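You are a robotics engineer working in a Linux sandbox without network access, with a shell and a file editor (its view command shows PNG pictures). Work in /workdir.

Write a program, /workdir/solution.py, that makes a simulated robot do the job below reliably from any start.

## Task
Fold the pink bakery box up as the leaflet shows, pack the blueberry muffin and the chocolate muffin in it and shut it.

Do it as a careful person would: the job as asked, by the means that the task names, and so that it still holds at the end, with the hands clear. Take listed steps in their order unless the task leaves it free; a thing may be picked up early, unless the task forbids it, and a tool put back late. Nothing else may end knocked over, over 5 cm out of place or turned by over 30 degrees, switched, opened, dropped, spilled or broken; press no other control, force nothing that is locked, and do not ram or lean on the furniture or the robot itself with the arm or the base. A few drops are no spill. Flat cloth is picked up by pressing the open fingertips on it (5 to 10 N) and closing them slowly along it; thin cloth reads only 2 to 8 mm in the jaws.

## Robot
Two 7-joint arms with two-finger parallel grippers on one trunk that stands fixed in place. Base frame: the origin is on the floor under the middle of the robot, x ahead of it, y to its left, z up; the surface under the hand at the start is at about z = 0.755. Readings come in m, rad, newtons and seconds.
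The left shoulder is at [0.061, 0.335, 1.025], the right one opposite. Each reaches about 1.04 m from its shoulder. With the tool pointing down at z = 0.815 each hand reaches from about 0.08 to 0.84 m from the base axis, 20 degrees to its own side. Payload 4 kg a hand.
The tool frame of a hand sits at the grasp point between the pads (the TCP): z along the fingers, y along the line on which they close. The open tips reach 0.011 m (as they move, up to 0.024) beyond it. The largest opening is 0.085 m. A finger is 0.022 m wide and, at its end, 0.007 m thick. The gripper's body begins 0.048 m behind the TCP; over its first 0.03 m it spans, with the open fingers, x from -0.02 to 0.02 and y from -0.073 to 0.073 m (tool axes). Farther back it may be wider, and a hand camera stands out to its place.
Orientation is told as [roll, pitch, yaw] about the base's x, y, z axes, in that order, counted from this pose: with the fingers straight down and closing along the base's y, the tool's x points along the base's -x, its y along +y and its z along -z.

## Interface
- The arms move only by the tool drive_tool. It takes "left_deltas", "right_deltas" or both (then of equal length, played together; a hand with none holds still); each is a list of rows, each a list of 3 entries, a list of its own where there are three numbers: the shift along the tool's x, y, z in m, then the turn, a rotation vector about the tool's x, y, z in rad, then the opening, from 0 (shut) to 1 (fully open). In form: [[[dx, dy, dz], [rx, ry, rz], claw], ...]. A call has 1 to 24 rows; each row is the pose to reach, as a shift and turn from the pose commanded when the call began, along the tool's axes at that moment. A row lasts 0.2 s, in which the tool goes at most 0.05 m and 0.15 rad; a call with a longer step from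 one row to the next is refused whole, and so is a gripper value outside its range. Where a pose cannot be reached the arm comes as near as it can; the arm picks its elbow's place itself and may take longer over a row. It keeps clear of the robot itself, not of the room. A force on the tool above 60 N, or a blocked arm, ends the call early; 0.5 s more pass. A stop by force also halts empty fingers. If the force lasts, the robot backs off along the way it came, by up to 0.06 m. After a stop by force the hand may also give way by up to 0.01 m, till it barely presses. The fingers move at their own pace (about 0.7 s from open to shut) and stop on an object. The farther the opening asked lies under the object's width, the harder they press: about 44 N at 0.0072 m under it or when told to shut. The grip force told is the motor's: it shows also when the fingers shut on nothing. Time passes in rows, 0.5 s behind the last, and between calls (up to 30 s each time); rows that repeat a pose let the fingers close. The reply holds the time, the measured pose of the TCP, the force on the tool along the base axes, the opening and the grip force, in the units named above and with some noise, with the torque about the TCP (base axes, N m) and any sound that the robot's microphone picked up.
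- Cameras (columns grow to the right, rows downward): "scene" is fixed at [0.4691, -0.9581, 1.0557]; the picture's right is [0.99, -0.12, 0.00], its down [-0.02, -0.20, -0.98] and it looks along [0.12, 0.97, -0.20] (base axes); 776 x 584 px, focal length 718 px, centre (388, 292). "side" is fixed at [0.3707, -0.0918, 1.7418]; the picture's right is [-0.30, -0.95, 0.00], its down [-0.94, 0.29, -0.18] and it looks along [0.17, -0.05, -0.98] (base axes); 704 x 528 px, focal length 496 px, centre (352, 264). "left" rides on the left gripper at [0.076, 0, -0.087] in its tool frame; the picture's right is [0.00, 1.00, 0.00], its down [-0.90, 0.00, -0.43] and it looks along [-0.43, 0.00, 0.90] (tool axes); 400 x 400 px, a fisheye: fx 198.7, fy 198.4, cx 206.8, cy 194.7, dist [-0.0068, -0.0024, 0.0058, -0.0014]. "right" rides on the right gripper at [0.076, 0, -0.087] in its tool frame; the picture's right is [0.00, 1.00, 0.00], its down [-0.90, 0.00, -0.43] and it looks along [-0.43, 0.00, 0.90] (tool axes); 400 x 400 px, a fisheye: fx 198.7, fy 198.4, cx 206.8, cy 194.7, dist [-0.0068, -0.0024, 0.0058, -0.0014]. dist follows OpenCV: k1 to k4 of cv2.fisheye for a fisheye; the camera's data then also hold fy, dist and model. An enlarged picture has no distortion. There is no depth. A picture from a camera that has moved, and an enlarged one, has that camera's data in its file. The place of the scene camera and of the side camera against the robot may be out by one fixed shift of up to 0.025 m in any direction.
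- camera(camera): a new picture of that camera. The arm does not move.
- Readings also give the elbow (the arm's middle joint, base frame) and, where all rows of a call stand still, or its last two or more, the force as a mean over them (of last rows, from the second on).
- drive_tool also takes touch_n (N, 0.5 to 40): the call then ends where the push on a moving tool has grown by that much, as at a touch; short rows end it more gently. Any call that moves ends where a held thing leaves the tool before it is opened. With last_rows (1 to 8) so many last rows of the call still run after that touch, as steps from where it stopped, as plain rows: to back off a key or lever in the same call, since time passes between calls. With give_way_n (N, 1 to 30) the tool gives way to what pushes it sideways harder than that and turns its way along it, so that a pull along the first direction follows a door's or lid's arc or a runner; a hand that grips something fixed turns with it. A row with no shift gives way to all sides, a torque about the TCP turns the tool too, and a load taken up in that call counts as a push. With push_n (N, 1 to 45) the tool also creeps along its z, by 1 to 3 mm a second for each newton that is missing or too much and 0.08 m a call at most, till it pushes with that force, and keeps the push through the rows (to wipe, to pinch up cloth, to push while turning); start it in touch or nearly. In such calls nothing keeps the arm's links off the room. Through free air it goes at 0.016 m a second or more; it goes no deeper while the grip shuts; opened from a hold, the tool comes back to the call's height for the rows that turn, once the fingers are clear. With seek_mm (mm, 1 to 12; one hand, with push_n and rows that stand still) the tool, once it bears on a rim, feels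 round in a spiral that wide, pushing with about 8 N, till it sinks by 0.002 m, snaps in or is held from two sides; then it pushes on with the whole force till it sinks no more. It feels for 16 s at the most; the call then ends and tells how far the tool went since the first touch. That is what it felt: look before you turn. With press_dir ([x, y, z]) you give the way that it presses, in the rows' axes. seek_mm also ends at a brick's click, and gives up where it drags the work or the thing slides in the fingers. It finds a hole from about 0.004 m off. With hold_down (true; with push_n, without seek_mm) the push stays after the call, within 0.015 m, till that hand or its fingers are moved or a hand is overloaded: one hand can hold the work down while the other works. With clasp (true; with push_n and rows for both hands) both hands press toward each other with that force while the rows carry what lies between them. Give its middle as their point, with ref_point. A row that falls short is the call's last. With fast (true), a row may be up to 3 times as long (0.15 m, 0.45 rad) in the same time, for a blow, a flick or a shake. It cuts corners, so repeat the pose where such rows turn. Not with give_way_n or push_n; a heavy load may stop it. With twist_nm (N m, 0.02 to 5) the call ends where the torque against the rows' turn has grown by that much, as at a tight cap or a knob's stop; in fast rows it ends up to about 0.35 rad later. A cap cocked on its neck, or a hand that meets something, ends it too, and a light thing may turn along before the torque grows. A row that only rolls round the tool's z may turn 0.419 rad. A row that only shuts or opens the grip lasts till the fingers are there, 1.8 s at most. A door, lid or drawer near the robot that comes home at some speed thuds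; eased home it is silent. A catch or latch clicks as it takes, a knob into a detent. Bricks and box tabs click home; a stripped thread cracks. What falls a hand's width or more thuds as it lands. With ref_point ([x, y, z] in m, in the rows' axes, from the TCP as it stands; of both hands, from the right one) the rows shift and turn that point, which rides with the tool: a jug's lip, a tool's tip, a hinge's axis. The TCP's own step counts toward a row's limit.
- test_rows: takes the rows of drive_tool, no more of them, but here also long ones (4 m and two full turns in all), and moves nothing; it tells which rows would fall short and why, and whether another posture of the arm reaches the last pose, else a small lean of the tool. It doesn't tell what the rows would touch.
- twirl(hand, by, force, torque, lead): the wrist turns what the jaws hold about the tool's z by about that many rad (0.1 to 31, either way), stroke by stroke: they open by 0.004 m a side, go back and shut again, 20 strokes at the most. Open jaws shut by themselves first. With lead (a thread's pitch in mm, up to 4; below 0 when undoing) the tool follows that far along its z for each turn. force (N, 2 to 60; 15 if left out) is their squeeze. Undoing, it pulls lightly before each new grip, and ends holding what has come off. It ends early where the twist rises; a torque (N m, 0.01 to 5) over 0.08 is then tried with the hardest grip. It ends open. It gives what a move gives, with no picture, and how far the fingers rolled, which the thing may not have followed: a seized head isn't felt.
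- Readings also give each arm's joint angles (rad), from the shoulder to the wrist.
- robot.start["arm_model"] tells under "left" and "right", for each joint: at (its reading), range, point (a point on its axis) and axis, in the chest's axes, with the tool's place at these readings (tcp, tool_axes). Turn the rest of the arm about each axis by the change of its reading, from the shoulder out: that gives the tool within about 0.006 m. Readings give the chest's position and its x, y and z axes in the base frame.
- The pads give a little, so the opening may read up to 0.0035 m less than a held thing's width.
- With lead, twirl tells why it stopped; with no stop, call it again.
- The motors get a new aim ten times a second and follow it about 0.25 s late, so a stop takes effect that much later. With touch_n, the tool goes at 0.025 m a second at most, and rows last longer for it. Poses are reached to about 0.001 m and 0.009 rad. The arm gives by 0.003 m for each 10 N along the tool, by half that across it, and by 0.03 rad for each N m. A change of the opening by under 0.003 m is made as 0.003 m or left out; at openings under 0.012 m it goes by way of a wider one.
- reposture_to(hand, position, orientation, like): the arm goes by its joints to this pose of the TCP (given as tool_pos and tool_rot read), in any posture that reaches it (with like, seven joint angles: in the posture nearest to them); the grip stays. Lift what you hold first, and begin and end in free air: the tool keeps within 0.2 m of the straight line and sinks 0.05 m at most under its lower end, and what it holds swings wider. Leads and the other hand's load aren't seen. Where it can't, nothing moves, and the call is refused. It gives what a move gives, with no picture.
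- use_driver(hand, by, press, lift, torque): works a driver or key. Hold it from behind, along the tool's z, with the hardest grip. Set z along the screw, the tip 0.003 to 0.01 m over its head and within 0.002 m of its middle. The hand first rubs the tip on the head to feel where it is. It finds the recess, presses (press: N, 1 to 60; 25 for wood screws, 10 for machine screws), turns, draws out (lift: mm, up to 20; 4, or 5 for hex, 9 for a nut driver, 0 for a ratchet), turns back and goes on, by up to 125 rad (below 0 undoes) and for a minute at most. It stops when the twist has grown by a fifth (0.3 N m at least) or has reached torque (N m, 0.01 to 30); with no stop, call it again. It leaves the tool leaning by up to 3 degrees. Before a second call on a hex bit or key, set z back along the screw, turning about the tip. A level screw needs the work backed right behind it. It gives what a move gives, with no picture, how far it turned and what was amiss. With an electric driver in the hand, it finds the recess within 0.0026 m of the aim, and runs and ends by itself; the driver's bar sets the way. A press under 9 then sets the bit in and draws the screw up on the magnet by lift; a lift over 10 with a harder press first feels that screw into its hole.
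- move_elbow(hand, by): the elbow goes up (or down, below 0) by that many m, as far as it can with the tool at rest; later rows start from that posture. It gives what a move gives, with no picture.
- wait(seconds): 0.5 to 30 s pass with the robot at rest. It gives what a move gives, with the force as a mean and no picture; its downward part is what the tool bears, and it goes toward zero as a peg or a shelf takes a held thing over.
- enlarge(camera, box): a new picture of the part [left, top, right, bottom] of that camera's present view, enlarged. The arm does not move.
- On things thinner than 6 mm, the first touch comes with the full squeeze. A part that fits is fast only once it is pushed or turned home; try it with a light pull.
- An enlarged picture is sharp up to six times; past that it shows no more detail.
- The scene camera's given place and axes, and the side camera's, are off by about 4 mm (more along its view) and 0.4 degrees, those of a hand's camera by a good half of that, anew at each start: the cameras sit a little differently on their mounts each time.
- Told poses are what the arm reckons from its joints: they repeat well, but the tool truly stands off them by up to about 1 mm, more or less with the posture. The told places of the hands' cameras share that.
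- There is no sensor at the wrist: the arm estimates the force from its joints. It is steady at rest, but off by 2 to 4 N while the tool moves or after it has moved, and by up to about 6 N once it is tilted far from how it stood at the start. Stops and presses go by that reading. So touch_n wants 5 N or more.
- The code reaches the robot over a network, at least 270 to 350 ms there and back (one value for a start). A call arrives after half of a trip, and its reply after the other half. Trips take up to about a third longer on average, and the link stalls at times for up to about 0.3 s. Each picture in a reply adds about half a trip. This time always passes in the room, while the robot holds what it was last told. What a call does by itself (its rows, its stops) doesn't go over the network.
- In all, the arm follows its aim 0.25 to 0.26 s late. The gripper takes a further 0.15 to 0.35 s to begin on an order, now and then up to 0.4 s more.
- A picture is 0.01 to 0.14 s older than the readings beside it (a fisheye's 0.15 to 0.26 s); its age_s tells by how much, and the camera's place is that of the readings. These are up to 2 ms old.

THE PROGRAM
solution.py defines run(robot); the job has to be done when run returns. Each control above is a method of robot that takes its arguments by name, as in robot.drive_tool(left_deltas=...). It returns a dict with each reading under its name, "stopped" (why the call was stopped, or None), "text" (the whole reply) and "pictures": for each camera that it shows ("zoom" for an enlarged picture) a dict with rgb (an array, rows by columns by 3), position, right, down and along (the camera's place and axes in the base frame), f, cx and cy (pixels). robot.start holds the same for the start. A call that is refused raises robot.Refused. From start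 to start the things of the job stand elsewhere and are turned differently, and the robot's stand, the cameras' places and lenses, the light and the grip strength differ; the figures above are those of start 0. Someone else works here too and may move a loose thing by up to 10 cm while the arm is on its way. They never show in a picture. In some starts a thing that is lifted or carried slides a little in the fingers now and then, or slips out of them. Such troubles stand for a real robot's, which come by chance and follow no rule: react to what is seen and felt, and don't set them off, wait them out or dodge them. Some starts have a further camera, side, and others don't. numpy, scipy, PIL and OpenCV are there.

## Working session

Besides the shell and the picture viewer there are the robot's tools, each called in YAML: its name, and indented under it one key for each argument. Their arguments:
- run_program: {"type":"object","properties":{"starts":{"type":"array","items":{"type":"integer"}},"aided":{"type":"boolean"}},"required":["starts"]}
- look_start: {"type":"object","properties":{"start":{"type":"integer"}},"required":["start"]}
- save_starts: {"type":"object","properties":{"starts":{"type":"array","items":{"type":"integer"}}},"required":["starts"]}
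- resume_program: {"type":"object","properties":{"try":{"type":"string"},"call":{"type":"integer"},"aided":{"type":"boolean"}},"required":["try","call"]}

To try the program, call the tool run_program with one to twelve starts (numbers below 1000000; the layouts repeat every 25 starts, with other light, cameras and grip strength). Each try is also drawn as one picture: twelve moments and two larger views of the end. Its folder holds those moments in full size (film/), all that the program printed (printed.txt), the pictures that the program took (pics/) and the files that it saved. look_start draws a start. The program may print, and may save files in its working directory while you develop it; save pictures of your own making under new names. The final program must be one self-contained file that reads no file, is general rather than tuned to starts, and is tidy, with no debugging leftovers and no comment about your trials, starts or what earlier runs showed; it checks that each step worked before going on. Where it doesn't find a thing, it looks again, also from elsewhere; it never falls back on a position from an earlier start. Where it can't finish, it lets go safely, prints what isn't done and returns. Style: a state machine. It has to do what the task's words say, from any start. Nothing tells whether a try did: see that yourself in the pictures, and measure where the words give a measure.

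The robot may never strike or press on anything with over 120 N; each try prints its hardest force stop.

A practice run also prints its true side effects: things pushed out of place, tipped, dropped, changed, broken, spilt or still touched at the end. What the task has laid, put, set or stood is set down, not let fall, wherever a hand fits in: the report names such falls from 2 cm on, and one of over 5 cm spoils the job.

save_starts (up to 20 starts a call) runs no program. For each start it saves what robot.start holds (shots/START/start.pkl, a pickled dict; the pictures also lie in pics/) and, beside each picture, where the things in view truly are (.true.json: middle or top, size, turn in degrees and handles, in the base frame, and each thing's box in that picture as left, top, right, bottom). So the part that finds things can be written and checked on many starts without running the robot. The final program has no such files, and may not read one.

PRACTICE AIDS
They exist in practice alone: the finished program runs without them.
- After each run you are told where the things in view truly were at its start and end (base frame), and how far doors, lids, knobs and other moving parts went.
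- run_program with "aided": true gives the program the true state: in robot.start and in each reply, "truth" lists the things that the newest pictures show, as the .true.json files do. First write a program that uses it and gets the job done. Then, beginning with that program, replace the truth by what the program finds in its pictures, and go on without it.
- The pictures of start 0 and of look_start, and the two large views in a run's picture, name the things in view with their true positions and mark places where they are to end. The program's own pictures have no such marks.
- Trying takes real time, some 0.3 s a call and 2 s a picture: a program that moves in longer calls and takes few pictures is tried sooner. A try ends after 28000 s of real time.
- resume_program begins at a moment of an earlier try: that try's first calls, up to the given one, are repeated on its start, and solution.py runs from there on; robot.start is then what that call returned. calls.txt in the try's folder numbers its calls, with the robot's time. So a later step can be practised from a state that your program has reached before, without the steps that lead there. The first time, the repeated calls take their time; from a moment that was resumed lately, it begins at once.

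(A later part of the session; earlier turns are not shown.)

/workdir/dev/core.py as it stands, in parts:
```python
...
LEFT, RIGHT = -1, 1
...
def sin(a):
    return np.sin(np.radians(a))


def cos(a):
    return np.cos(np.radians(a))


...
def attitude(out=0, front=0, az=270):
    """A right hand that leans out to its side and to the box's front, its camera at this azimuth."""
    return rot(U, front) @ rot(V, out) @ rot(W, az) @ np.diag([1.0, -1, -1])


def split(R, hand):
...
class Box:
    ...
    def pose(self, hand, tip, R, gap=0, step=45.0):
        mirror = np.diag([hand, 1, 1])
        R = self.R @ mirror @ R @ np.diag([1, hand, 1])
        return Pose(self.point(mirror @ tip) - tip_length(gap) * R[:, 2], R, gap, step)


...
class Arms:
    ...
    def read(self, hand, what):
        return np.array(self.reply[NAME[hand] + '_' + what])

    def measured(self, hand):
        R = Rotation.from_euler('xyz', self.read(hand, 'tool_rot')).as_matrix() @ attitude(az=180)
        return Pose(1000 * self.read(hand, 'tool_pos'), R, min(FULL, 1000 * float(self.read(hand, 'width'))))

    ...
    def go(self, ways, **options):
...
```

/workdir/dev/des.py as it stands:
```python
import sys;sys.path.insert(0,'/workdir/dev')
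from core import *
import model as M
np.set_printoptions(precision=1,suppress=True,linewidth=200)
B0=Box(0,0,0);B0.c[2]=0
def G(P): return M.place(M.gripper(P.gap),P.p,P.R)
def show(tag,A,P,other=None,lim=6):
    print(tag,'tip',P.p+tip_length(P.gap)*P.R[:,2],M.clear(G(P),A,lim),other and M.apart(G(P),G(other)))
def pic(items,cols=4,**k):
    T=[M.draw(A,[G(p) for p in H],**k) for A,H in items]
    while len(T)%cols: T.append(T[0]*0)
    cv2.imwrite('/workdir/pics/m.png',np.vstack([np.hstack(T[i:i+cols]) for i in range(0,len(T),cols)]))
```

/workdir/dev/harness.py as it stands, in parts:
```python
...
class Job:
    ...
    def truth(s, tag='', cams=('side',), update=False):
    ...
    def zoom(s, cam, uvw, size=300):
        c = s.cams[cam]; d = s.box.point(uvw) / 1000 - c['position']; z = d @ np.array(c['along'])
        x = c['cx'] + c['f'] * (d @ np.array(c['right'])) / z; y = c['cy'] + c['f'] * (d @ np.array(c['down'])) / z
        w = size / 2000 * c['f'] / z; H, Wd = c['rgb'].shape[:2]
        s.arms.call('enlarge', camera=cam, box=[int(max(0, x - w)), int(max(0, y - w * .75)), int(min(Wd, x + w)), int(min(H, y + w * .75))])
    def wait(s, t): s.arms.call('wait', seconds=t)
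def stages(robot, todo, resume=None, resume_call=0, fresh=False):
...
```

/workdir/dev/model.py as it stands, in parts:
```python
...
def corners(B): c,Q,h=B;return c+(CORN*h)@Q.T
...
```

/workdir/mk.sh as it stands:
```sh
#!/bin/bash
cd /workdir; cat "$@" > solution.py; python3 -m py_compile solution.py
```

run_program:
  starts: [22,1]
  aided: true

```text
start 22: the program ran to its end; ended at 43 s after 21 calls; force stops 0; side effects: none; picture: runs/031_start22/film.png
truly, at the start (base frame, m): pink bakery box middle [0.506, -0.135, 0.756], turned -91.0 degrees; blueberry muffin middle [0.478, 0.162, 0.787], turned 84.0 degrees; pink bakery box inside top [0.51, -0.135, 0.757], turned -91.0 degrees; chocolate muffin middle [0.577, 0.152, 0.787], turned 124.0 degrees; muffin board middle [0.528, 0.157, 0.761], turned -96.0 degrees; pink bakery box right outer wall middle [0.505, -0.242, 0.756], turned to -0.0 degrees (shut 90.0, open 0.0); pink bakery box right wall top middle [0.504, -0.275, 0.756], turned to -0.0 degrees (shut 90.0, open 0.0); pink bakery box right front ear middle [0.432, -0.226, 0.756], turned to -0.0 degrees (shut 90.0, open 0.0); pink bakery box right inner wall middle [0.504, -0.308, 0.756], turned to -0.0 degrees (shut 90.0, open 0.0); pink bakery box right back ear middle [0.577, -0.228, 0.756], turned to 0.0 degrees (shut 90.0, open 0.0); pink bakery box front wall middle [0.432, -0.134, 0.756], turned to 0.0 degrees (shut 90.0, open 0.0); pink bakery box left inner wall middle [0.508, 0.038, 0.756], turned to -0.0 degrees (shut 90.0, open 0.0); pink bakery box back wall middle [0.58, -0.136, 0.756], turned to -0.0 degrees (shut 90.0, open 0.0); pink bakery box right lid wing middle [0.653, -0.227, 0.756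], turned to 0.0 degrees (shut 90.0, open 0.0); pink bakery box left wall top middle [0.507, 0.005, 0.756], turned to -0.0 degrees (shut 90.0, open 0.0); pink bakery box lid middle [0.654, -0.137, 0.756], turned to -0.0 degrees (shut 90.0, open 0.0)
truly, at the end (base frame, m): pink bakery box middle [0.506, -0.135, 0.756], turned -91.0 degrees; blueberry muffin middle [0.478, 0.162, 0.787], turned 83.0 degrees; pink bakery box inside top [0.51, -0.135, 0.757], turned -91.0 degrees; chocolate muffin middle [0.577, 0.152, 0.787], turned 125.0 degrees; muffin board middle [0.528, 0.157, 0.761], turned -96.0 degrees; pink bakery box left inner wall middle [0.508, 0.038, 0.756], turned to -0.0 degrees (shut 90.0, open 0.0); pink bakery box left wall top middle [0.507, 0.005, 0.756], turned to -0.0 degrees (shut 90.0, open 0.0); pink bakery box left outer wall middle [0.507, -0.028, 0.756], turned to -0.0 degrees (shut 90.0, open 0.0); pink bakery box left back ear middle [0.579, -0.044, 0.756], turned to 0.0 degrees (shut 90.0, open 0.0); pink bakery box right outer wall middle [0.505, -0.242, 0.756], turned to -0.0 degrees (shut 90.0, open 0.0); pink bakery box right wall top middle [0.504, -0.275, 0.756], turned to -0.0 degrees (shut 90.0, open 0.0); pink bakery box right front ear middle [0.432, -0.226, 0.756], turned to -0.0 degrees (shut 90.0, open 0.0); pink bakery box right inner wall middle [0.504, -0.308, 0.756], turned to -0.0 degrees (shut 90.0, open 0.0); pink bakery box left lid wing middle [0.654, -0.046, 0.756], turned to 0.0 degrees (shut 90.0, open 0.0); pink bakery box right back ear middle [0.577, -0.228, 0.756], turned to 0.0 degrees (shut 90.0, open 0.0); pink bakery box front wall middle [0.432, -0.134, 0.756], turned to 0.0 degrees (shut 90.0, open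 0.0)
truly, parts that move: pink bakery box right outer wall turns from 90 (shut) to 0 (open) degrees: -0 at the start, -0 to -0 on the way, -0 at the end; pink bakery box right wall top turns from 90 (shut) to 0 (open) degrees: -0 at the start, -0 to -0 on the way, -0 at the end; pink bakery box right front ear turns from 90 (shut) to 0 (open) degrees: -0 at the start, -0 to -0 on the way, -0 at the end; pink bakery box right inner wall turns from 90 (shut) to 0 (open) degrees: -0 at the start, -0 to -0 on the way, -0 at the end; pink bakery box right back ear turns from 90 (shut) to 0 (open) degrees: 0 at the start, 0 to 0 on the way, 0 at the end; pink bakery box front wall turns from 90 (shut) to 0 (open) degrees: 0 at the start, 0 to 0 on the way, 0 at the end; pink bakery box left inner wall turns from 90 (shut) to 0 (open) degrees: -0 at the start, -0 to -0 on the way, -0 at the end; pink bakery box back wall turns from 90 (shut) to 0 (open) degrees: -0 at the start, -0 to -0 on the way, -0 at the end
== grip call 0 t 0.0
STOP 2 stopped in row 6 (left hand): the held thing left the tool; the commanded pose is now the measured one
  TXT 2 ['stopped in row 6 (left hand): the held thing left the tool; the commanded pose is now the measured one']
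blueberry muffin [0.054, 0.054, 0.04] 45 [(47.2, 4.2), (47.2, 4.5), (47.2, 4.3), (47.2, 4.6), (47.2, 4.0), (47.2, 4.2), (47.2, 3.4), (47.2, 3.4)]
chocolate muffin [0.054, 0.054, 0.04] 43 [(46.0, 5.2), (46.0, 4.7), (46.0, 5.5), (46.0, 5.3), (46.0, 5.6), (46.0, 5.6), (46.0, 5.1), (46.0, 5.6)]
== end call 21 t 42.6

start 1: the program ran to its end; ended at 40 s after 20 calls; force stops 0; side effects: none; picture: runs/031_start1/film.png
truly, at the start (base frame, m): pink bakery box middle [0.437, -0.045, 0.756], turned -103.0 degrees; blueberry muffin middle [0.607, 0.192, 0.787], turned -107.0 degrees; pink bakery box inside top [0.441, -0.046, 0.757], turned -103.0 degrees; chocolate muffin middle [0.511, 0.221, 0.787], turned -67.0 degrees; pink bakery box right outer wall middle [0.414, -0.15, 0.756], turned to -0.0 degrees (shut 90.0, open 0.0); pink bakery box right wall top middle [0.406, -0.182, 0.756], turned to -0.0 degrees (shut 90.0, open 0.0); pink bakery box right inner wall middle [0.399, -0.214, 0.756], turned to -0.0 degrees (shut 90.0, open 0.0); pink bakery box right back ear middle [0.488, -0.151, 0.756], turned to 0.0 degrees (shut 90.0, open 0.0); pink bakery box right front ear middle [0.346, -0.119, 0.756], turned to -0.0 degrees (shut 90.0, open 0.0); pink bakery box right lid wing middle [0.561, -0.166, 0.756], turned to 0.0 degrees (shut 90.0, open 0.0); pink bakery box back wall middle [0.51, -0.062, 0.756], turned to -0.0 degrees (shut 90.0, open 0.0); pink bakery box front wall middle [0.365, -0.029, 0.756], turned to 0.0 degrees (shut 90.0, open 0.0); pink bakery box lid middle [0.582, -0.078, 0.756], turned to -0.0 degrees (shut 90.0, open 0.0); muffin board middle [0.559, 0.207, 0.761], turned 73.0 degrees; pink bakery box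 left back ear middle [0.528, 0.028, 0.756], turned to 0.0 degrees (shut 90.0, open 0.0); pink bakery box left inner wall middle [0.476, 0.123, 0.756], turned to -0.0 degrees (shut 90.0, open 0.0)
truly, at the end (base frame, m): pink bakery box middle [0.437, -0.045, 0.756], turned -103.0 degrees; blueberry muffin middle [0.607, 0.193, 0.787], turned -107.0 degrees; pink bakery box inside top [0.441, -0.046, 0.757], turned -103.0 degrees; chocolate muffin middle [0.511, 0.222, 0.787], turned -67.0 degrees; muffin board middle [0.559, 0.207, 0.761], turned 73.0 degrees; pink bakery box left inner wall middle [0.476, 0.123, 0.756], turned to -0.0 degrees (shut 90.0, open 0.0); pink bakery box left wall top middle [0.468, 0.091, 0.756], turned to -0.0 degrees (shut 90.0, open 0.0); pink bakery box left outer wall middle [0.461, 0.059, 0.756], turned to -0.0 degrees (shut 90.0, open 0.0); pink bakery box left back ear middle [0.528, 0.028, 0.756], turned to 0.0 degrees (shut 90.0, open 0.0); pink bakery box left front ear middle [0.387, 0.06, 0.756], turned to -0.0 degrees (shut 90.0, open 0.0); pink bakery box left lid wing middle [0.601, 0.01, 0.756], turned to 0.0 degrees (shut 90.0, open 0.0); pink bakery box right outer wall middle [0.414, -0.15, 0.756], turned to -0.0 degrees (shut 90.0, open 0.0); pink bakery box right wall top middle [0.406, -0.182, 0.756], turned to -0.0 degrees (shut 90.0, open 0.0); pink bakery box right inner wall middle [0.399, -0.214, 0.756], turned to -0.0 degrees (shut 90.0, open 0.0); pink bakery box right back ear middle [0.488, -0.151, 0.756], turned to 0.0 degrees (shut 90.0, open 0.0); pink bakery box right front ear middle [0.346, -0.119, 0.756], turned to -0.0 degrees (shut 90.0, open 0.0)
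truly, parts that move: pink bakery box right outer wall turns from 90 (shut) to 0 (open) degrees: -0 at the start, -0 to -0 on the way, -0 at the end; pink bakery box right wall top turns from 90 (shut) to 0 (open) degrees: -0 at the start, -0 to -0 on the way, -0 at the end; pink bakery box right inner wall turns from 90 (shut) to 0 (open) degrees: -0 at the start, -0 to -0 on the way, -0 at the end; pink bakery box right back ear turns from 90 (shut) to 0 (open) degrees: 0 at the start, 0 to 0 on the way, 0 at the end; pink bakery box right front ear turns from 90 (shut) to 0 (open) degrees: -0 at the start, -0 to -0 on the way, -0 at the end; pink bakery box right lid wing turns from 90 (shut) to 0 (open) degrees: 0 at the start, 0 to 0 on the way, 0 at the end; pink bakery box back wall turns from 90 (shut) to 0 (open) degrees: -0 at the start, -0 to -0 on the way, -0 at the end; pink bakery box front wall turns from 90 (shut) to 0 (open) degrees: 0 at the start, 0 to 0 on the way, 0 at the end
== grip call 0 t 0.0
blueberry muffin [0.054, 0.054, 0.04] 41 [(43.9, 6.8), (43.9, 6.6), (43.9, 7.0), (43.9, 6.9), (43.9, 6.4), (43.9, 6.7), (43.9, 6.8), (43.9, 6.7)]
chocolate muffin [0.054, 0.054, 0.04] 39 [(43.2, 9.5), (43.2, 9.9), (43.2, 10.0), (43.2, 10.1), (43.2, 9.7), (43.2, 9.3), (43.2, 9.7), (43.2, 10.1)]
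== end call 20 t 40.0
```

```bash
cd /workdir; cat > dev/e11.py <<'E'
FINGER=np.array([(i*x,y,z) for x,y,z in ((11,0,0),(11,7,0),(7.5,13.5,-6)) for i in (-1,1)])
def straddle(hinge,out,a,depth,R,widest=70):
    """near finger on a flap at angle a, far finger behind the lid"""
    normal=V*cos(a)+out*sin(a);corners=FINGER*[1,-np.sign(R[1,1]),1]@R.T
    first=hinge+depth*(out*cos(a)-V*sin(a))+normal*(.8-(corners@normal).min())
    gap=widest if a<120 else hinge[1]+.8-first[1]
    if 90<a<120: gap=widest+(a-90)/30*(depth-widest)
    return first+V*gap/2,R,gap
LV=47.5
def report(j,tag): j.truth(tag,cams=('side','scene'))
def sidehold(j):
    B=j.box;R=attitude(0,25,270)
    j.go({LEFT:[B.pose(LEFT,(80,-55,110),R,30),B.pose(LEFT,(73.4,-40,80),R,30),B.pose(LEFT,(73.4,-24,47),R,30,15)]+[B.pose(LEFT,(73.4,-24,47),R,g) for g in (15,0,0,0)]});report(j,('hold',j.arms.measured(LEFT).gap))
def sidefree(j):
    B=j.box;R=attitude(0,25,270)
    j.go({LEFT:[B.pose(LEFT,(73.4,-24,47),R,25)]*4+[B.pose(LEFT,(73.4,-50,100),R,25)]})
def clamp(j):
    j.box=B=Box(408,-153,-93);j.arms.aim[RIGHT]=j.arms.aim[RIGHT]._replace(gap=0);sidehold(j)
    def at(u,b,l,g,step=20):
        p=np.array([u,43.5+61.9*cos(b)+21*cos(b+l),.8+61.9*sin(b)+21*sin(b+l)])
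        return B.pose(RIGHT,p,attitude(85,b+l-90,180),g,step)
    j.go({RIGHT:[at(170,66,0,60,45),at(130,66,0,60,45),at(56,66,0,60)]+[at(56,66,0,g) for g in (40,20,0,0,0)]});report(j,'clamped');j.zoom('side',(0,40,80),260)
    j.go({RIGHT:[at(56,b,l,0,5) for b,l in ((74,0),(80,2),(86,4))]});report(j,'upright');sidefree(j);report(j,'free')
def tuck(j):
    B=j.box;R=attitude(15,0,180);hinge=np.array([5,LV,147.2])
    way=[B.pose(LEFT,*straddle(hinge,W,a,35,R),14) for a in (0,15,30,45,60,75,90,105,120,135,150,163)]
    j.go({LEFT:[B.pose(LEFT,(60,-30,220),R,70),B.pose(LEFT,(20,110,220),R,70),B.pose(LEFT,(5,110,182),R,70)]+way[:7]});report(j,90)
    j.go({LEFT:way[7:]+way[-1:]*3});report(j,163);j.wait(4)
    j.go({LEFT:[way[i] for i in (10,9,8,7,6)]+[way[6]._replace(p=way[6].p+40*W,step=45)]});report(j,'rest')
def wing(j,hand):
    B=j.box;R=attitude(75,0,180);hinge=np.array([67.6,LV,110])
    way=[B.pose(hand,*straddle(hinge,U,a,33,R),14) for a in (0,15,30,45,60,75,90,105,120,135,150,163)]
    j.go({hand:[B.pose(hand,(150,40,170),R,70),B.pose(hand,(150,115,120),R,70),B.pose(hand,(100,115,110),R,70)]+way[:5]});report(j,60)
    j.go({hand:way[5:]+way[-1:]*3});report(j,163);j.wait(4)
    j.go({hand:[way[i] for i in (10,9,8,7,6)]+[B.pose(hand,(150,45,120),R,70)]});report(j,'rest')
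def wing_left(j):
    wing(j,LEFT);B=j.box;j.go({LEFT:B.pose(LEFT,(150,-50,120),attitude(30,10,230),30)});sidehold(j)
    H=j.arms.aim[RIGHT];j.go({RIGHT:[H._replace(gap=50)]*4+[H._replace(gap=50,p=H.p+90*B.R[:,0],step=45)]});report(j,'unclamped')
def wing_right(j):
    wing(j,RIGHT);B=j.box;sidefree(j);j.go({RIGHT:B.pose(RIGHT,(200,30,150),attitude(30,0,180),70)});j.truth('free',cams=('side','scene'),update=True);j.zoom('scene',(0,0,70),300)
def run(robot): stages(robot,[clamp,tuck,wing_left,wing_right],('030_start22','end'),166,True)
E
./mk.sh dev/core.py dev/harness.py dev/e11.py; tail -3 runs/030_start22/calls.txt
cat > t.py <<'E'
import sys;sys.path.insert(0,'dev')
from des import *
exec(open('dev/e11.py').read().split('LV=')[0]);LV=47.5
A=dict(bw=86,l=4,fw=87,lbe=90,lfe=90,rbe=90,rfe=90,row=90,low=90,rwt=85,lwt=85,riw=95,liw=95)
H=B0.pose(RIGHT,(56,LV,83.5),attitude(85,0,180));show('T1',A,H)
show('side',dict(A,llw=95,tf=95),B0.pose(LEFT,(73.4,-24,47),attitude(0,25,270),5),H)
for a in (0,30,60,90,105,120,150,163): show(a,dict(A,tf=a),B0.pose(LEFT,*straddle(np.array([5,LV,147.2]),W,a,35,attitude(15,0,180))),H)
show('T1',dict(A,tf=163),H)
for a in (0,30,60,90,105,120,150,163): show(a,dict(A,tf=97,llw=a),B0.pose(LEFT,*straddle(np.array([67.6,LV,110]),U,a,33,attitude(75,0,180))),H)
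E
python3 t.py
```

```text
165 333.9 s camera
166 335.9 s drive_tool
167 336.2 s enlarge
T1 tip [56.  47.5 83.5] {'l': (-1.1, 'pad+'), 'rlw': (-1.1, 'pad+')} None
side tip [-73.4 -24.   47. ] {'fw': (2.4, 'pad-'), 'lfe': (1.6, 'pad+'), 'low': (-0.7, 'pad+'), 'lwt': (-0.8, 'pad-'), 'liw': (-0.8, 'pad-')} (115.1, 'cpl-', 'pad-')
0 tip [ -5.   96.8 182.2] {'tf': (-4.8, 'hull+')} (103.2, 'pad+', 'pad+')
30 tip [ -5.   74.1 182.8] {'tf': (-0.1, 'fol+')} (103.7, 'pad+', 'pad-')
60 tip [ -5.   55.6 170.6] {'tf': (-0.0, 'pad+')} (95.2, 'pad+', 'pad-')
90 tip [ -5.   47.5 150.8] {'tf': (0.1, 'pad+')} (82.1, 'pad+', 'pad-')
105 tip [ -5.   39.  141.6] {'tf': (0.5, 'pad+')} (71.1, 'pad-', 'pad+')
120 tip [ -5.   31.9 132.5] {'l': (-0.3, 'pad-'), 'tf': (-0.3, 'pad-')} (64.2, 'pad-', 'pad+')
150 tip [ -5.   38.2 118. ] {'l': (-0.3, 'pad-'), 'tf': (-0.3, 'pad-')} (56.0, 'pad-', 'pad+')
163 tip [ -5.   42.  114.2] {'l': (-0.3, 'pad-'), 'tf': (-0.3, 'pad-')} (54.3, 'pad-', 'pad+')
T1 tip [56.  47.5 83.5] {'l': (-1.1, 'pad+'), 'rlw': (-1.1, 'pad+')} None
0 tip [-100.6   96.8  110. ] {'llw': (-4.6, 'hull+')} (155.0, 'pad+', 'pad+')
30 tip [-101.5   75.1  110. ] {'llw': (-0.0, 'fol+')} (155.9, 'pad+', 'pad-')
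60 tip [-90.   57.3 110. ] {'llw': (0.4, 'pad+')} (145.7, 'pad+', 'pad-')
90 tip [-71.2  49.5 110. ] {'llw': (0.2, 'pad+')} (128.8, 'pad+', 'pad-')
105 tip [-62.5  40.5 110. ] {'llw': (0.3, 'pad+')} (118.2, 'pad-', 'pad+')
120 tip [-53.9  32.8 110. ] {'l': (-0.3, 'pad-'), 'llw': (-0.3, 'pad-')} (109.3, 'pad-', 'pad+')
150 tip [-40.1  38.7 110. ] {'l': (-0.3, 'pad-'), 'llw': (-0.3, 'pad-')} (96.0, 'pad-', 'pad+')
163 tip [-36.5  42.3 110. ] {'l': (-0.3, 'pad-'), 'llw': (-0.3, 'pad-')} (92.5, 'pad-', 'pad+')
```

```bash
cd /workdir; ls; ls dev runs; cat dev/core.py
```

```text
__pycache__
ck_back.pkl
ck_drag.pkl
ck_ear.pkl
ck_end.pkl
ck_front.pkl
ck_hold.pkl
ck_pinch.pkl
ck_prelift.pkl
ck_release.pkl
ck_roll.pkl
ck_scoop.pkl
dev
edge.py
geo.py
mk.sh
mont.py
pics
rect0.py
runs
shots
show_true.py
solution.py
start0
summ.py
t.py
top.py
top2.py
dev:
core.py
des.py
dry.py
e1.py
e10.py
e11.py
e2.py
e3.py
e4.py
e5.py
e6.py
e7.py
e8.py
e9.py
harness.py
lib0.py
lib1.py
model.py

runs:
003_start1
004_start1
005_start22
006_start22
007_start22
008_start22
009_start22
010_start15
011_start15
012_start15
013_start15
014_start1
015_start1
016_start1
017_start1
018_start22
019_start22
020_start22
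021_start22
022_start22
023_start22
024_start22
025_start22
026_start22
027_start22
028_start22
029_start22
030_start22
031_start1
031_start22
import numpy as np
import cv2
from collections import namedtuple
from scipy.spatial.transform import Rotation

TABLE = 755.0
LEFT, RIGHT = -1, 1
NAME = {LEFT: 'left', RIGHT: 'right'}
FULL = 85.3
U, V, W = np.eye(3)
Pose = namedtuple('Pose', 'p R gap step', defaults=[45.0])


def sin(a):
    return np.sin(np.radians(a))


def cos(a):
    return np.cos(np.radians(a))


def rot(axis, degrees):
    return Rotation.from_rotvec(np.radians(degrees) * np.asarray(axis, float)).as_matrix()


def turn(A, B):
    return Rotation.from_matrix(A.T @ B).as_rotvec()


def tip_length(gap):
    return np.sqrt(57.5 ** 2 - (gap / 2 - 5.7) ** 2) - 33.6


def attitude(out=0, front=0, az=270):
    """A right hand that leans out to its side and to the box's front, its camera at this azimuth."""
    return rot(U, front) @ rot(V, out) @ rot(W, az) @ np.diag([1.0, -1, -1])


def split(R, hand):
    axis = np.cross(-W, R[:, 2])
    size = np.linalg.norm(axis)
    tilt = axis * np.degrees(np.arctan2(size, -R[2, 2])) / max(size, 1e-9)
    x = rot(-tilt, 1) @ R[:, 0]
    low = 180 - 35 * hand
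    return np.r_[tilt, (np.degrees(np.arctan2(x[1], x[0])) + low) % 360 - low]


def blend(A, B, share, hand):
    a, b = split(A, hand), split(B, hand)
    mix = a + share * (b - a)
    return rot(mix[:3], 1) @ attitude(az=mix[3])


class Box:
    def __init__(self, x, y, yaw):
        self.x, self.y, self.yaw = x, y, yaw
        self.c, self.R = np.array([x, y, TABLE]), rot(W, yaw)

    def point(self, uvw):
        return self.c + np.asarray(uvw, float) @ self.R.T

    def pose(self, hand, tip, R, gap=0, step=45.0):
        mirror = np.diag([hand, 1, 1])
        R = self.R @ mirror @ R @ np.diag([1, hand, 1])
        return Pose(self.point(mirror @ tip) - tip_length(gap) * R[:, 2], R, gap, step)


def touching(point, normal, R):
    """Where the tip of the shut fingers is when it just bears on a panel."""
    corners = np.array([(i * x, j * y, z) for x, y, z in ((11, 7, 0), (7.5, 13.5, -6))
                        for i in (-1, 1) for j in (-1, 1)]) @ R.T
    return point + normal * (0.8 - (corners @ normal).min())


class Arms:
    def __init__(self, robot):
        self.robot, self.reply = robot, robot.start
        self.aim = {hand: self.measured(hand) for hand in NAME}

    def read(self, hand, what):
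        return np.array(self.reply[NAME[hand] + '_' + what])

    def measured(self, hand):
        R = Rotation.from_euler('xyz', self.read(hand, 'tool_rot')).as_matrix() @ attitude(az=180)
        return Pose(1000 * self.read(hand, 'tool_pos'), R, min(FULL, 1000 * float(self.read(hand, 'width'))))

    def call(self, name, **arguments):
        reply = getattr(self.robot, name)(**arguments)
        self.reply = {**self.reply, **reply}
        return reply

    def rows(self, ways):
        rows = {hand: [] for hand in ways}
        here = {hand: self.aim[hand] for hand in ways}
        for i in range(max(map(len, ways.values()))):
            goal = {hand: way[min(i, len(way) - 1)] for hand, way in ways.items()}
            count = 1
            for hand, b in goal.items():
                a = here[hand]
                turns = [blend(a.R, b.R, f, hand) for f in np.linspace(0, 1, 9)]
                angle = 8 * max(np.linalg.norm(turn(P, Q)) for P, Q in zip(turns, turns[1:]))
                count = max(count, np.linalg.norm(b.p - a.p) / b.step, angle / 0.14, abs(b.gap - a.gap) / 25)
            count = int(np.ceil(count))
            for hand, b in goal.items():
                a = here[hand]
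                rows[hand] += [Pose(a.p + f * (b.p - a.p), blend(a.R, b.R, f, hand), a.gap + f * (b.gap - a.gap))
                               for f in np.arange(1, count + 1) / count]
            here = goal
        return rows

    def go(self, ways, **options):
        rows = self.rows({hand: way if isinstance(way, list) else [way] for hand, way in ways.items()})
        for i in range(0, max(map(len, rows.values())), 24):
            deltas = {}
            for hand, way in rows.items():
                a = self.aim[hand]
                deltas[NAME[hand] + '_deltas'] = [
                    [(a.R.T @ (b.p - a.p) / 1000).tolist(), turn(a.R, b.R).tolist(), float(np.clip(b.gap / FULL, 0, 1))]
                    for b in way[i:i + 24]]
            stopped = self.call('drive_tool', **deltas, **options)['stopped']
            for hand, way in rows.items():
                last = way[i:i + 24][-1]
                self.aim[hand] = self.measured(hand)._replace(gap=last.gap) if stopped else last
            if stopped and 'left the tool' in stopped:
                return self.go({hand: way[i:] for hand, way in rows.items()}, **options)
            if stopped:
                return stopped


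def rolling(outer, inner, lean, depth, front=8):
    """Tip, attitude and gap of a hand with one finger on the inner wall and one behind the outer wall."""
    def along(a):
        return np.array([cos(a), 0, sin(a)])
    R = attitude(lean, front)
    spread = -R[:, 1]
    foot = np.array([75.8, -4, 0.8])
    point = foot + 61.9 * along(outer) + 4.9 * along(outer + inner / 2) + depth * along(outer + inner)
    normal = along(outer + inner - 90)
    corners = np.array([(0, 0, 0), (0, 7, 0), (0, 13.5, -6)]) @ R.T
    first = point + normal * (0.8 - (corners @ normal).min())
    behind = along(outer - 90)
    gap = min(70, (0.8 + (foot - first) @ behind) / max(spread @ behind, 0.01))
    return first + spread * gap / 2, R, gap
```

```bash
cd /workdir; cat dev/harness.py; cat dev/e11.py; cat dev/e7.py
```

```text
import re, pickle, os, sys, json
np.set_printoptions(precision=1, suppress=True, linewidth=200)
class Spy:
    def __init__(s, robot):
        s.r = robot; s.start = robot.start; s.n = 0; s.T = {}; s.Refused = robot.Refused; s.note(robot.start); s.last = robot.start
    def note(s, r):
        for t in r.get('truth') or []: s.T[t['name'].replace('pink bakery box ', '')] = t
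    def __getattr__(s, name):
        def f(**k):
            r = getattr(s.r, name)(**k); s.n += 1; s.note(r); s.last = r
            if r.get('stopped'): print('STOP', s.n, r['stopped'])
            ex = [l[:160] for l in r['text'].split('\n') if l and not re.match(r'(left|right)_(tool_|contact|ft_|mean|width|grasp|joint|elbow)|chest|time_s', l) and 'joints allow' not in l]
            if ex and name not in ('camera', 'enlarge'): print('  TXT', s.n, ex)
            if 'out of reach' in r['text'] and name == 'drive_tool': raise RuntimeError('reach')
            return r
        return f
class Job:
    def __init__(s, robot):
        s.spy = Spy(robot); s.arms = Arms(s.spy); s.go = s.arms.go; s.cams = robot.start.get('pictures'); s.box = None
    def truth(s, tag='', cams=('side',), update=False):
        s.spy.T = {}
        for c in cams: s.arms.call('camera', camera=c)
        ab = lambda n: ''.join(w[0] for w in n.split())
        t = s.spy.T.get('pink bakery box')
        s.A = {ab(n): t['now'] for n, t in s.spy.T.items() if 'now' in t}
        rel = t and s.box and (s.box.R.T @ (np.array(t['centre']) * 1000 - s.box.c))
        print(f'[{s.spy.n}]', tag, ' '.join(f"{n}={a:.0f}" for n, a in sorted(s.A.items()) if abs(a) > .6), '|', rel, t and (t['yaw'], t['tilt']),
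              'F', s.arms.read(LEFT, 'contact_force'), s.arms.read(RIGHT, 'contact_force'))
        if update and t: s.box = Box(t['centre'][0] * 1000, t['centre'][1] * 1000, t['yaw'])
    def zoom(s, cam, uvw, size=300):
        c = s.cams[cam]; d = s.box.point(uvw) / 1000 - c['position']; z = d @ np.array(c['along'])
        x = c['cx'] + c['f'] * (d @ np.array(c['right'])) / z; y = c['cy'] + c['f'] * (d @ np.array(c['down'])) / z
        w = size / 2000 * c['f'] / z; H, Wd = c['rgb'].shape[:2]
        s.arms.call('enlarge', camera=cam, box=[int(max(0, x - w)), int(max(0, y - w * .75)), int(min(Wd, x + w)), int(min(H, y + w * .75))])
    def wait(s, t): s.arms.call('wait', seconds=t)
def stages(robot, todo, resume=None, resume_call=0, fresh=False):
    j = Job(robot)
    if resume:
        d = pickle.load(open('/workdir/runs/%s/ck_%s.pkl' % resume, 'rb'))
        j.arms.aim = j.arms.aim if fresh else {h: Pose(*p) for h, p in d['aim'].items()}; j.box = d['box'] and Box(*d['box']); j.spy.n = resume_call; j.cams = d['cams']
    for f in todo:
        pickle.dump(dict(aim={h: tuple(p) for h, p in j.arms.aim.items()}, box=j.box and (j.box.x, j.box.y, j.box.yaw), n=j.spy.n, cams=j.cams), open('ck_%s.pkl' % f.__name__, 'wb'))
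        print('==', f.__name__, 'call', j.spy.n, 't', j.arms.reply['time_s'])
        f(j)
    pickle.dump(dict(aim={h: tuple(p) for h, p in j.arms.aim.items()}, box=j.box and (j.box.x, j.box.y, j.box.yaw), n=j.spy.n, cams=j.cams), open('ck_end.pkl', 'wb'))
    print('== end call', j.spy.n, 't', j.arms.reply['time_s'])

FINGER=np.array([(i*x,y,z) for x,y,z in ((11,0,0),(11,7,0),(7.5,13.5,-6)) for i in (-1,1)])
def straddle(hinge,out,a,depth,R,widest=70):
    """near finger on a flap at angle a, far finger behind the lid"""
    normal=V*cos(a)+out*sin(a);corners=FINGER*[1,-np.sign(R[1,1]),1]@R.T
    first=hinge+depth*(out*cos(a)-V*sin(a))+normal*(.8-(corners@normal).min())
    gap=widest if a<120 else hinge[1]+.8-first[1]
    if 90<a<120: gap=widest+(a-90)/30*(depth-widest)
    return first+V*gap/2,R,gap
LV=47.5
def report(j,tag): j.truth(tag,cams=('side','scene'))
def sidehold(j):
    B=j.box;R=attitude(0,25,270)
    j.go({LEFT:[B.pose(LEFT,(80,-55,110),R,30),B.pose(LEFT,(73.4,-40,80),R,30),B.pose(LEFT,(73.4,-24,47),R,30,15)]+[B.pose(LEFT,(73.4,-24,47),R,g) for g in (15,0,0,0)]});report(j,('hold',j.arms.measured(LEFT).gap))
def sidefree(j):
    B=j.box;R=attitude(0,25,270)
    j.go({LEFT:[B.pose(LEFT,(73.4,-24,47),R,25)]*4+[B.pose(LEFT,(73.4,-50,100),R,25)]})
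def clamp(j):
    j.box=B=Box(408,-153,-93);j.arms.aim[RIGHT]=j.arms.aim[RIGHT]._replace(gap=0);sidehold(j)
    def at(u,b,l,g,step=20):
        p=np.array([u,43.5+61.9*cos(b)+21*cos(b+l),.8+61.9*sin(b)+21*sin(b+l)])
        return B.pose(RIGHT,p,attitude(85,b+l-90,180),g,step)
    j.go({RIGHT:[at(170,66,0,60,45),at(130,66,0,60,45),at(56,66,0,60)]+[at(56,66,0,g) for g in (40,20,0,0,0)]});report(j,'clamped');j.zoom('side',(0,40,80),260)
    j.go({RIGHT:[at(56,b,l,0,5) for b,l in ((74,0),(80,2),(86,4))]});report(j,'upright');sidefree(j);report(j,'free')
def tuck(j):
    B=j.box;R=attitude(15,0,180);hinge=np.array([5,LV,147.2])
    way=[B.pose(LEFT,*straddle(hinge,W,a,35,R),14) for a in (0,15,30,45,60,75,90,105,120,135,150,163)]
    j.go({LEFT:[B.pose(LEFT,(60,-30,220),R,70),B.pose(LEFT,(20,110,220),R,70),B.pose(LEFT,(5,110,182),R,70)]+way[:7]});report(j,90)
    j.go({LEFT:way[7:]+way[-1:]*3});report(j,163);j.wait(4)
    j.go({LEFT:[way[i] for i in (10,9,8,7,6)]+[way[6]._replace(p=way[6].p+40*W,step=45)]});report(j,'rest')
def wing(j,hand):
    B=j.box;R=attitude(75,0,180);hinge=np.array([67.6,LV,110])
    way=[B.pose(hand,*straddle(hinge,U,a,33,R),14) for a in (0,15,30,45,60,75,90,105,120,135,150,163)]
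    j.go({hand:[B.pose(hand,(150,40,170),R,70),B.pose(hand,(150,115,120),R,70),B.pose(hand,(100,115,110),R,70)]+way[:5]});report(j,60)
    j.go({hand:way[5:]+way[-1:]*3});report(j,163);j.wait(4)
    j.go({hand:[way[i] for i in (10,9,8,7,6)]+[B.pose(hand,(150,45,120),R,70)]});report(j,'rest')
def wing_left(j):
    wing(j,LEFT);B=j.box;j.go({LEFT:B.pose(LEFT,(150,-50,120),attitude(30,10,230),30)});sidehold(j)
    H=j.arms.aim[RIGHT];j.go({RIGHT:[H._replace(gap=50)]*4+[H._replace(gap=50,p=H.p+90*B.R[:,0],step=45)]});report(j,'unclamped')
def wing_right(j):
    wing(j,RIGHT);B=j.box;sidefree(j);j.go({RIGHT:B.pose(RIGHT,(200,30,150),attitude(30,0,180),70)});j.truth('free',cams=('side','scene'),update=True);j.zoom('scene',(0,0,70),300)
def run(robot): stages(robot,[clamp,tuck,wing_left,wing_right],('030_start22','end'),166,True)
def along(a): return np.array([0,cos(a),sin(a)])
def front(j):
    j.truth('start',update=True)
    B=j.box;R=attitude(50,0,90);Q=attitude(15,25,90);p=touching(np.array([58,25,.8]),W,R);H=j.arms.aim[LEFT]
    j.go({RIGHT:[B.pose(RIGHT,(170,20,100),R),B.pose(RIGHT,p+20*W+20*U,R),B.pose(RIGHT,p+5*W,R,0,15),B.pose(RIGHT,p-9*W,R,0,6)]})
    def on(a):
        if a<105: p=np.array([35,-43.5-61.5*cos(a),61.5*sin(a)])-11*Q[:,0]+16*Q[:,2];p[0]=35
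        else: p=touching(np.array([35,-43.5-47*cos(a),47*sin(a)+.8]),np.array([0,-sin(a),-cos(a)]),Q)
        return B.pose(LEFT,p,Q,0,14)
    j.go({LEFT:[H._replace(p=H.p+12*W,step=6),B.pose(LEFT,(50,-140,60),attitude(20,35,270)),B.pose(LEFT,(35,-140,40),Q),B.pose(LEFT,(35,-135,-18),Q)]+[on(a) for a in range(-5,156,10)]})
    j.truth('155');j.zoom('scene',(0,0,40));j.wait(5)
    j.go({LEFT:[on(a) for a in (135,115,95,75)]+[B.pose(LEFT,(45,-100,100),Q)]})
    j.go({RIGHT:[B.pose(RIGHT,p+5*W,R,0,6),B.pose(RIGHT,p+90*W+70*U-25*V,R)]})
    j.truth('rest',update=True)
def ears(j,hand):
    B=j.box;R=attitude(55,0,270);Q=attitude(12,0,270);p=touching(np.array([0,-14,.8]),W,Q)
    def on(side,a,h=12): return B.pose(hand,touching(np.array([73.5+28*cos(a),side*(43.5-28*sin(a)),h]),np.array([sin(a),side*cos(a),0]),R),R,0,12)
    j.go({-hand:[B.pose(-hand,p+100*W+20*U,Q)],hand:B.pose(hand,(150,-20,100),R)})
    j.go({-hand:[B.pose(-hand,p+12*W,Q,0,25),B.pose(-hand,p-10*W,Q,0,6)],hand:[B.pose(hand,(150,0,30),R),B.pose(hand,(150,75,24),R)]})
    for side in (1,-1):
        j.go({hand:[B.pose(hand,(150,75*side,20),R),B.pose(hand,(102,72*side,12),R)]+[on(side,a) for a in range(0,46,15)]});j.truth('45')
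        j.go({hand:[on(side,a) for a in range(60,156,15)]+[on(side,158)]})
        j.truth('156');j.wait(5)
        j.go({hand:[on(side,a) for a in (135,115,95,75)]+[B.pose(hand,(150,10*side,24),R)]})
        j.truth('rest')
    j.go({-hand:[B.pose(-hand,p+10*W,Q,0,6),B.pose(-hand,p+100*W+20*U,Q)],hand:B.pose(hand,(150,-20,100),R)})
    j.truth('free',update=True)
def ears_left(j): ears(j,LEFT)
def ears_right(j): ears(j,RIGHT)

def tilted(B,P,axis,pivot,a):
    Q=B.R@rot(axis,a)@B.R.T;c=B.point(pivot)
    return Pose(c+Q@(P.p-c),Q@P.R,P.gap,10)
def side(j,hand):
    B=j.box;Q=attitude(35,0,180);R=attitude(45,0,180)
    def hold(u,w,g,step=20): return B.pose(-hand,(u,-45,w),Q,g,step)
    j.go({-hand:[hold(60,130,50,45),hold(50,80,50,45),hold(25,42,50)]+[hold(25,42,g) for g in (30,15,0,0)]+[hold(25,46,0,3)],hand:[B.pose(hand,(230,-8,90),R),B.pose(hand,(230,-8,60),R)]})
    H=hold(25,42,0,5);j.truth('pinch')
    j.go({-hand:tilted(B,H._replace(p=H.p+8*W),V,(-75.8*hand,0,0),-12*hand),hand:B.pose(hand,(225,-8,16),R)})
    j.go({hand:B.pose(hand,(178,-8,16),R,0,20)})
    j.go({-hand:H});j.truth('down')
    def on(a): return B.pose(hand,touching(np.array([75.8+50*cos(a),-8,50*sin(a)]),np.array([sin(a),0,-cos(a)]),R),R,0,12)
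    j.go({hand:[on(a) for a in (45,60,75,91)]});j.truth('91');j.wait(4)
    j.go({hand:[on(a) for a in (70,50)]+[B.pose(hand,(190,-4,70),attitude(45,4,225),50)]});j.truth('rest')
    way=[]
    for al,be,le,s in ((50,0,45,35),(62,30,45,38),(72,50,45,40),(82,70,42,42),(90,90,36,42),(90,110,28,42),(90,125,16,44),(90,138,5,46),(90,146,-3,46)):
        p,R,g=rolling(al,be,le,s)
        if be<90: p=p-R[:,1]*(57-g)/2;g=57
        way.append(B.pose(hand,p,R,g,15))
    for g,le,dw in ((26,-2,.5),(21,-1,1),(16,0,1.5),(11,0,2),(6,0,2.5),(0,0,2.5)):
        R=attitude(le,8);P=B.pose(hand,(76.6-max(g,6)/2,-4,p[2]+dw),R,g,15);way+=[P,P]
    j.go({hand:way+[P]*2});j.truth(('shut',j.arms.measured(hand).gap))
    j.go({hand:[P._replace(gap=25)]*3+[B.pose(hand,(80,-10,110),R,25)]});j.truth('open')
    j.go({-hand:[H._replace(gap=50)]*4+[hold(50,80,50),hold(60,130,50,45)]});j.truth('free',update=True);j.zoom('side',(0,0,30),200)
    print('elbows',j.arms.read(LEFT,'elbow')*1000,j.arms.read(RIGHT,'elbow')*1000)
def side_right(j): side(j,RIGHT)
def side_left(j): side(j,LEFT)
```

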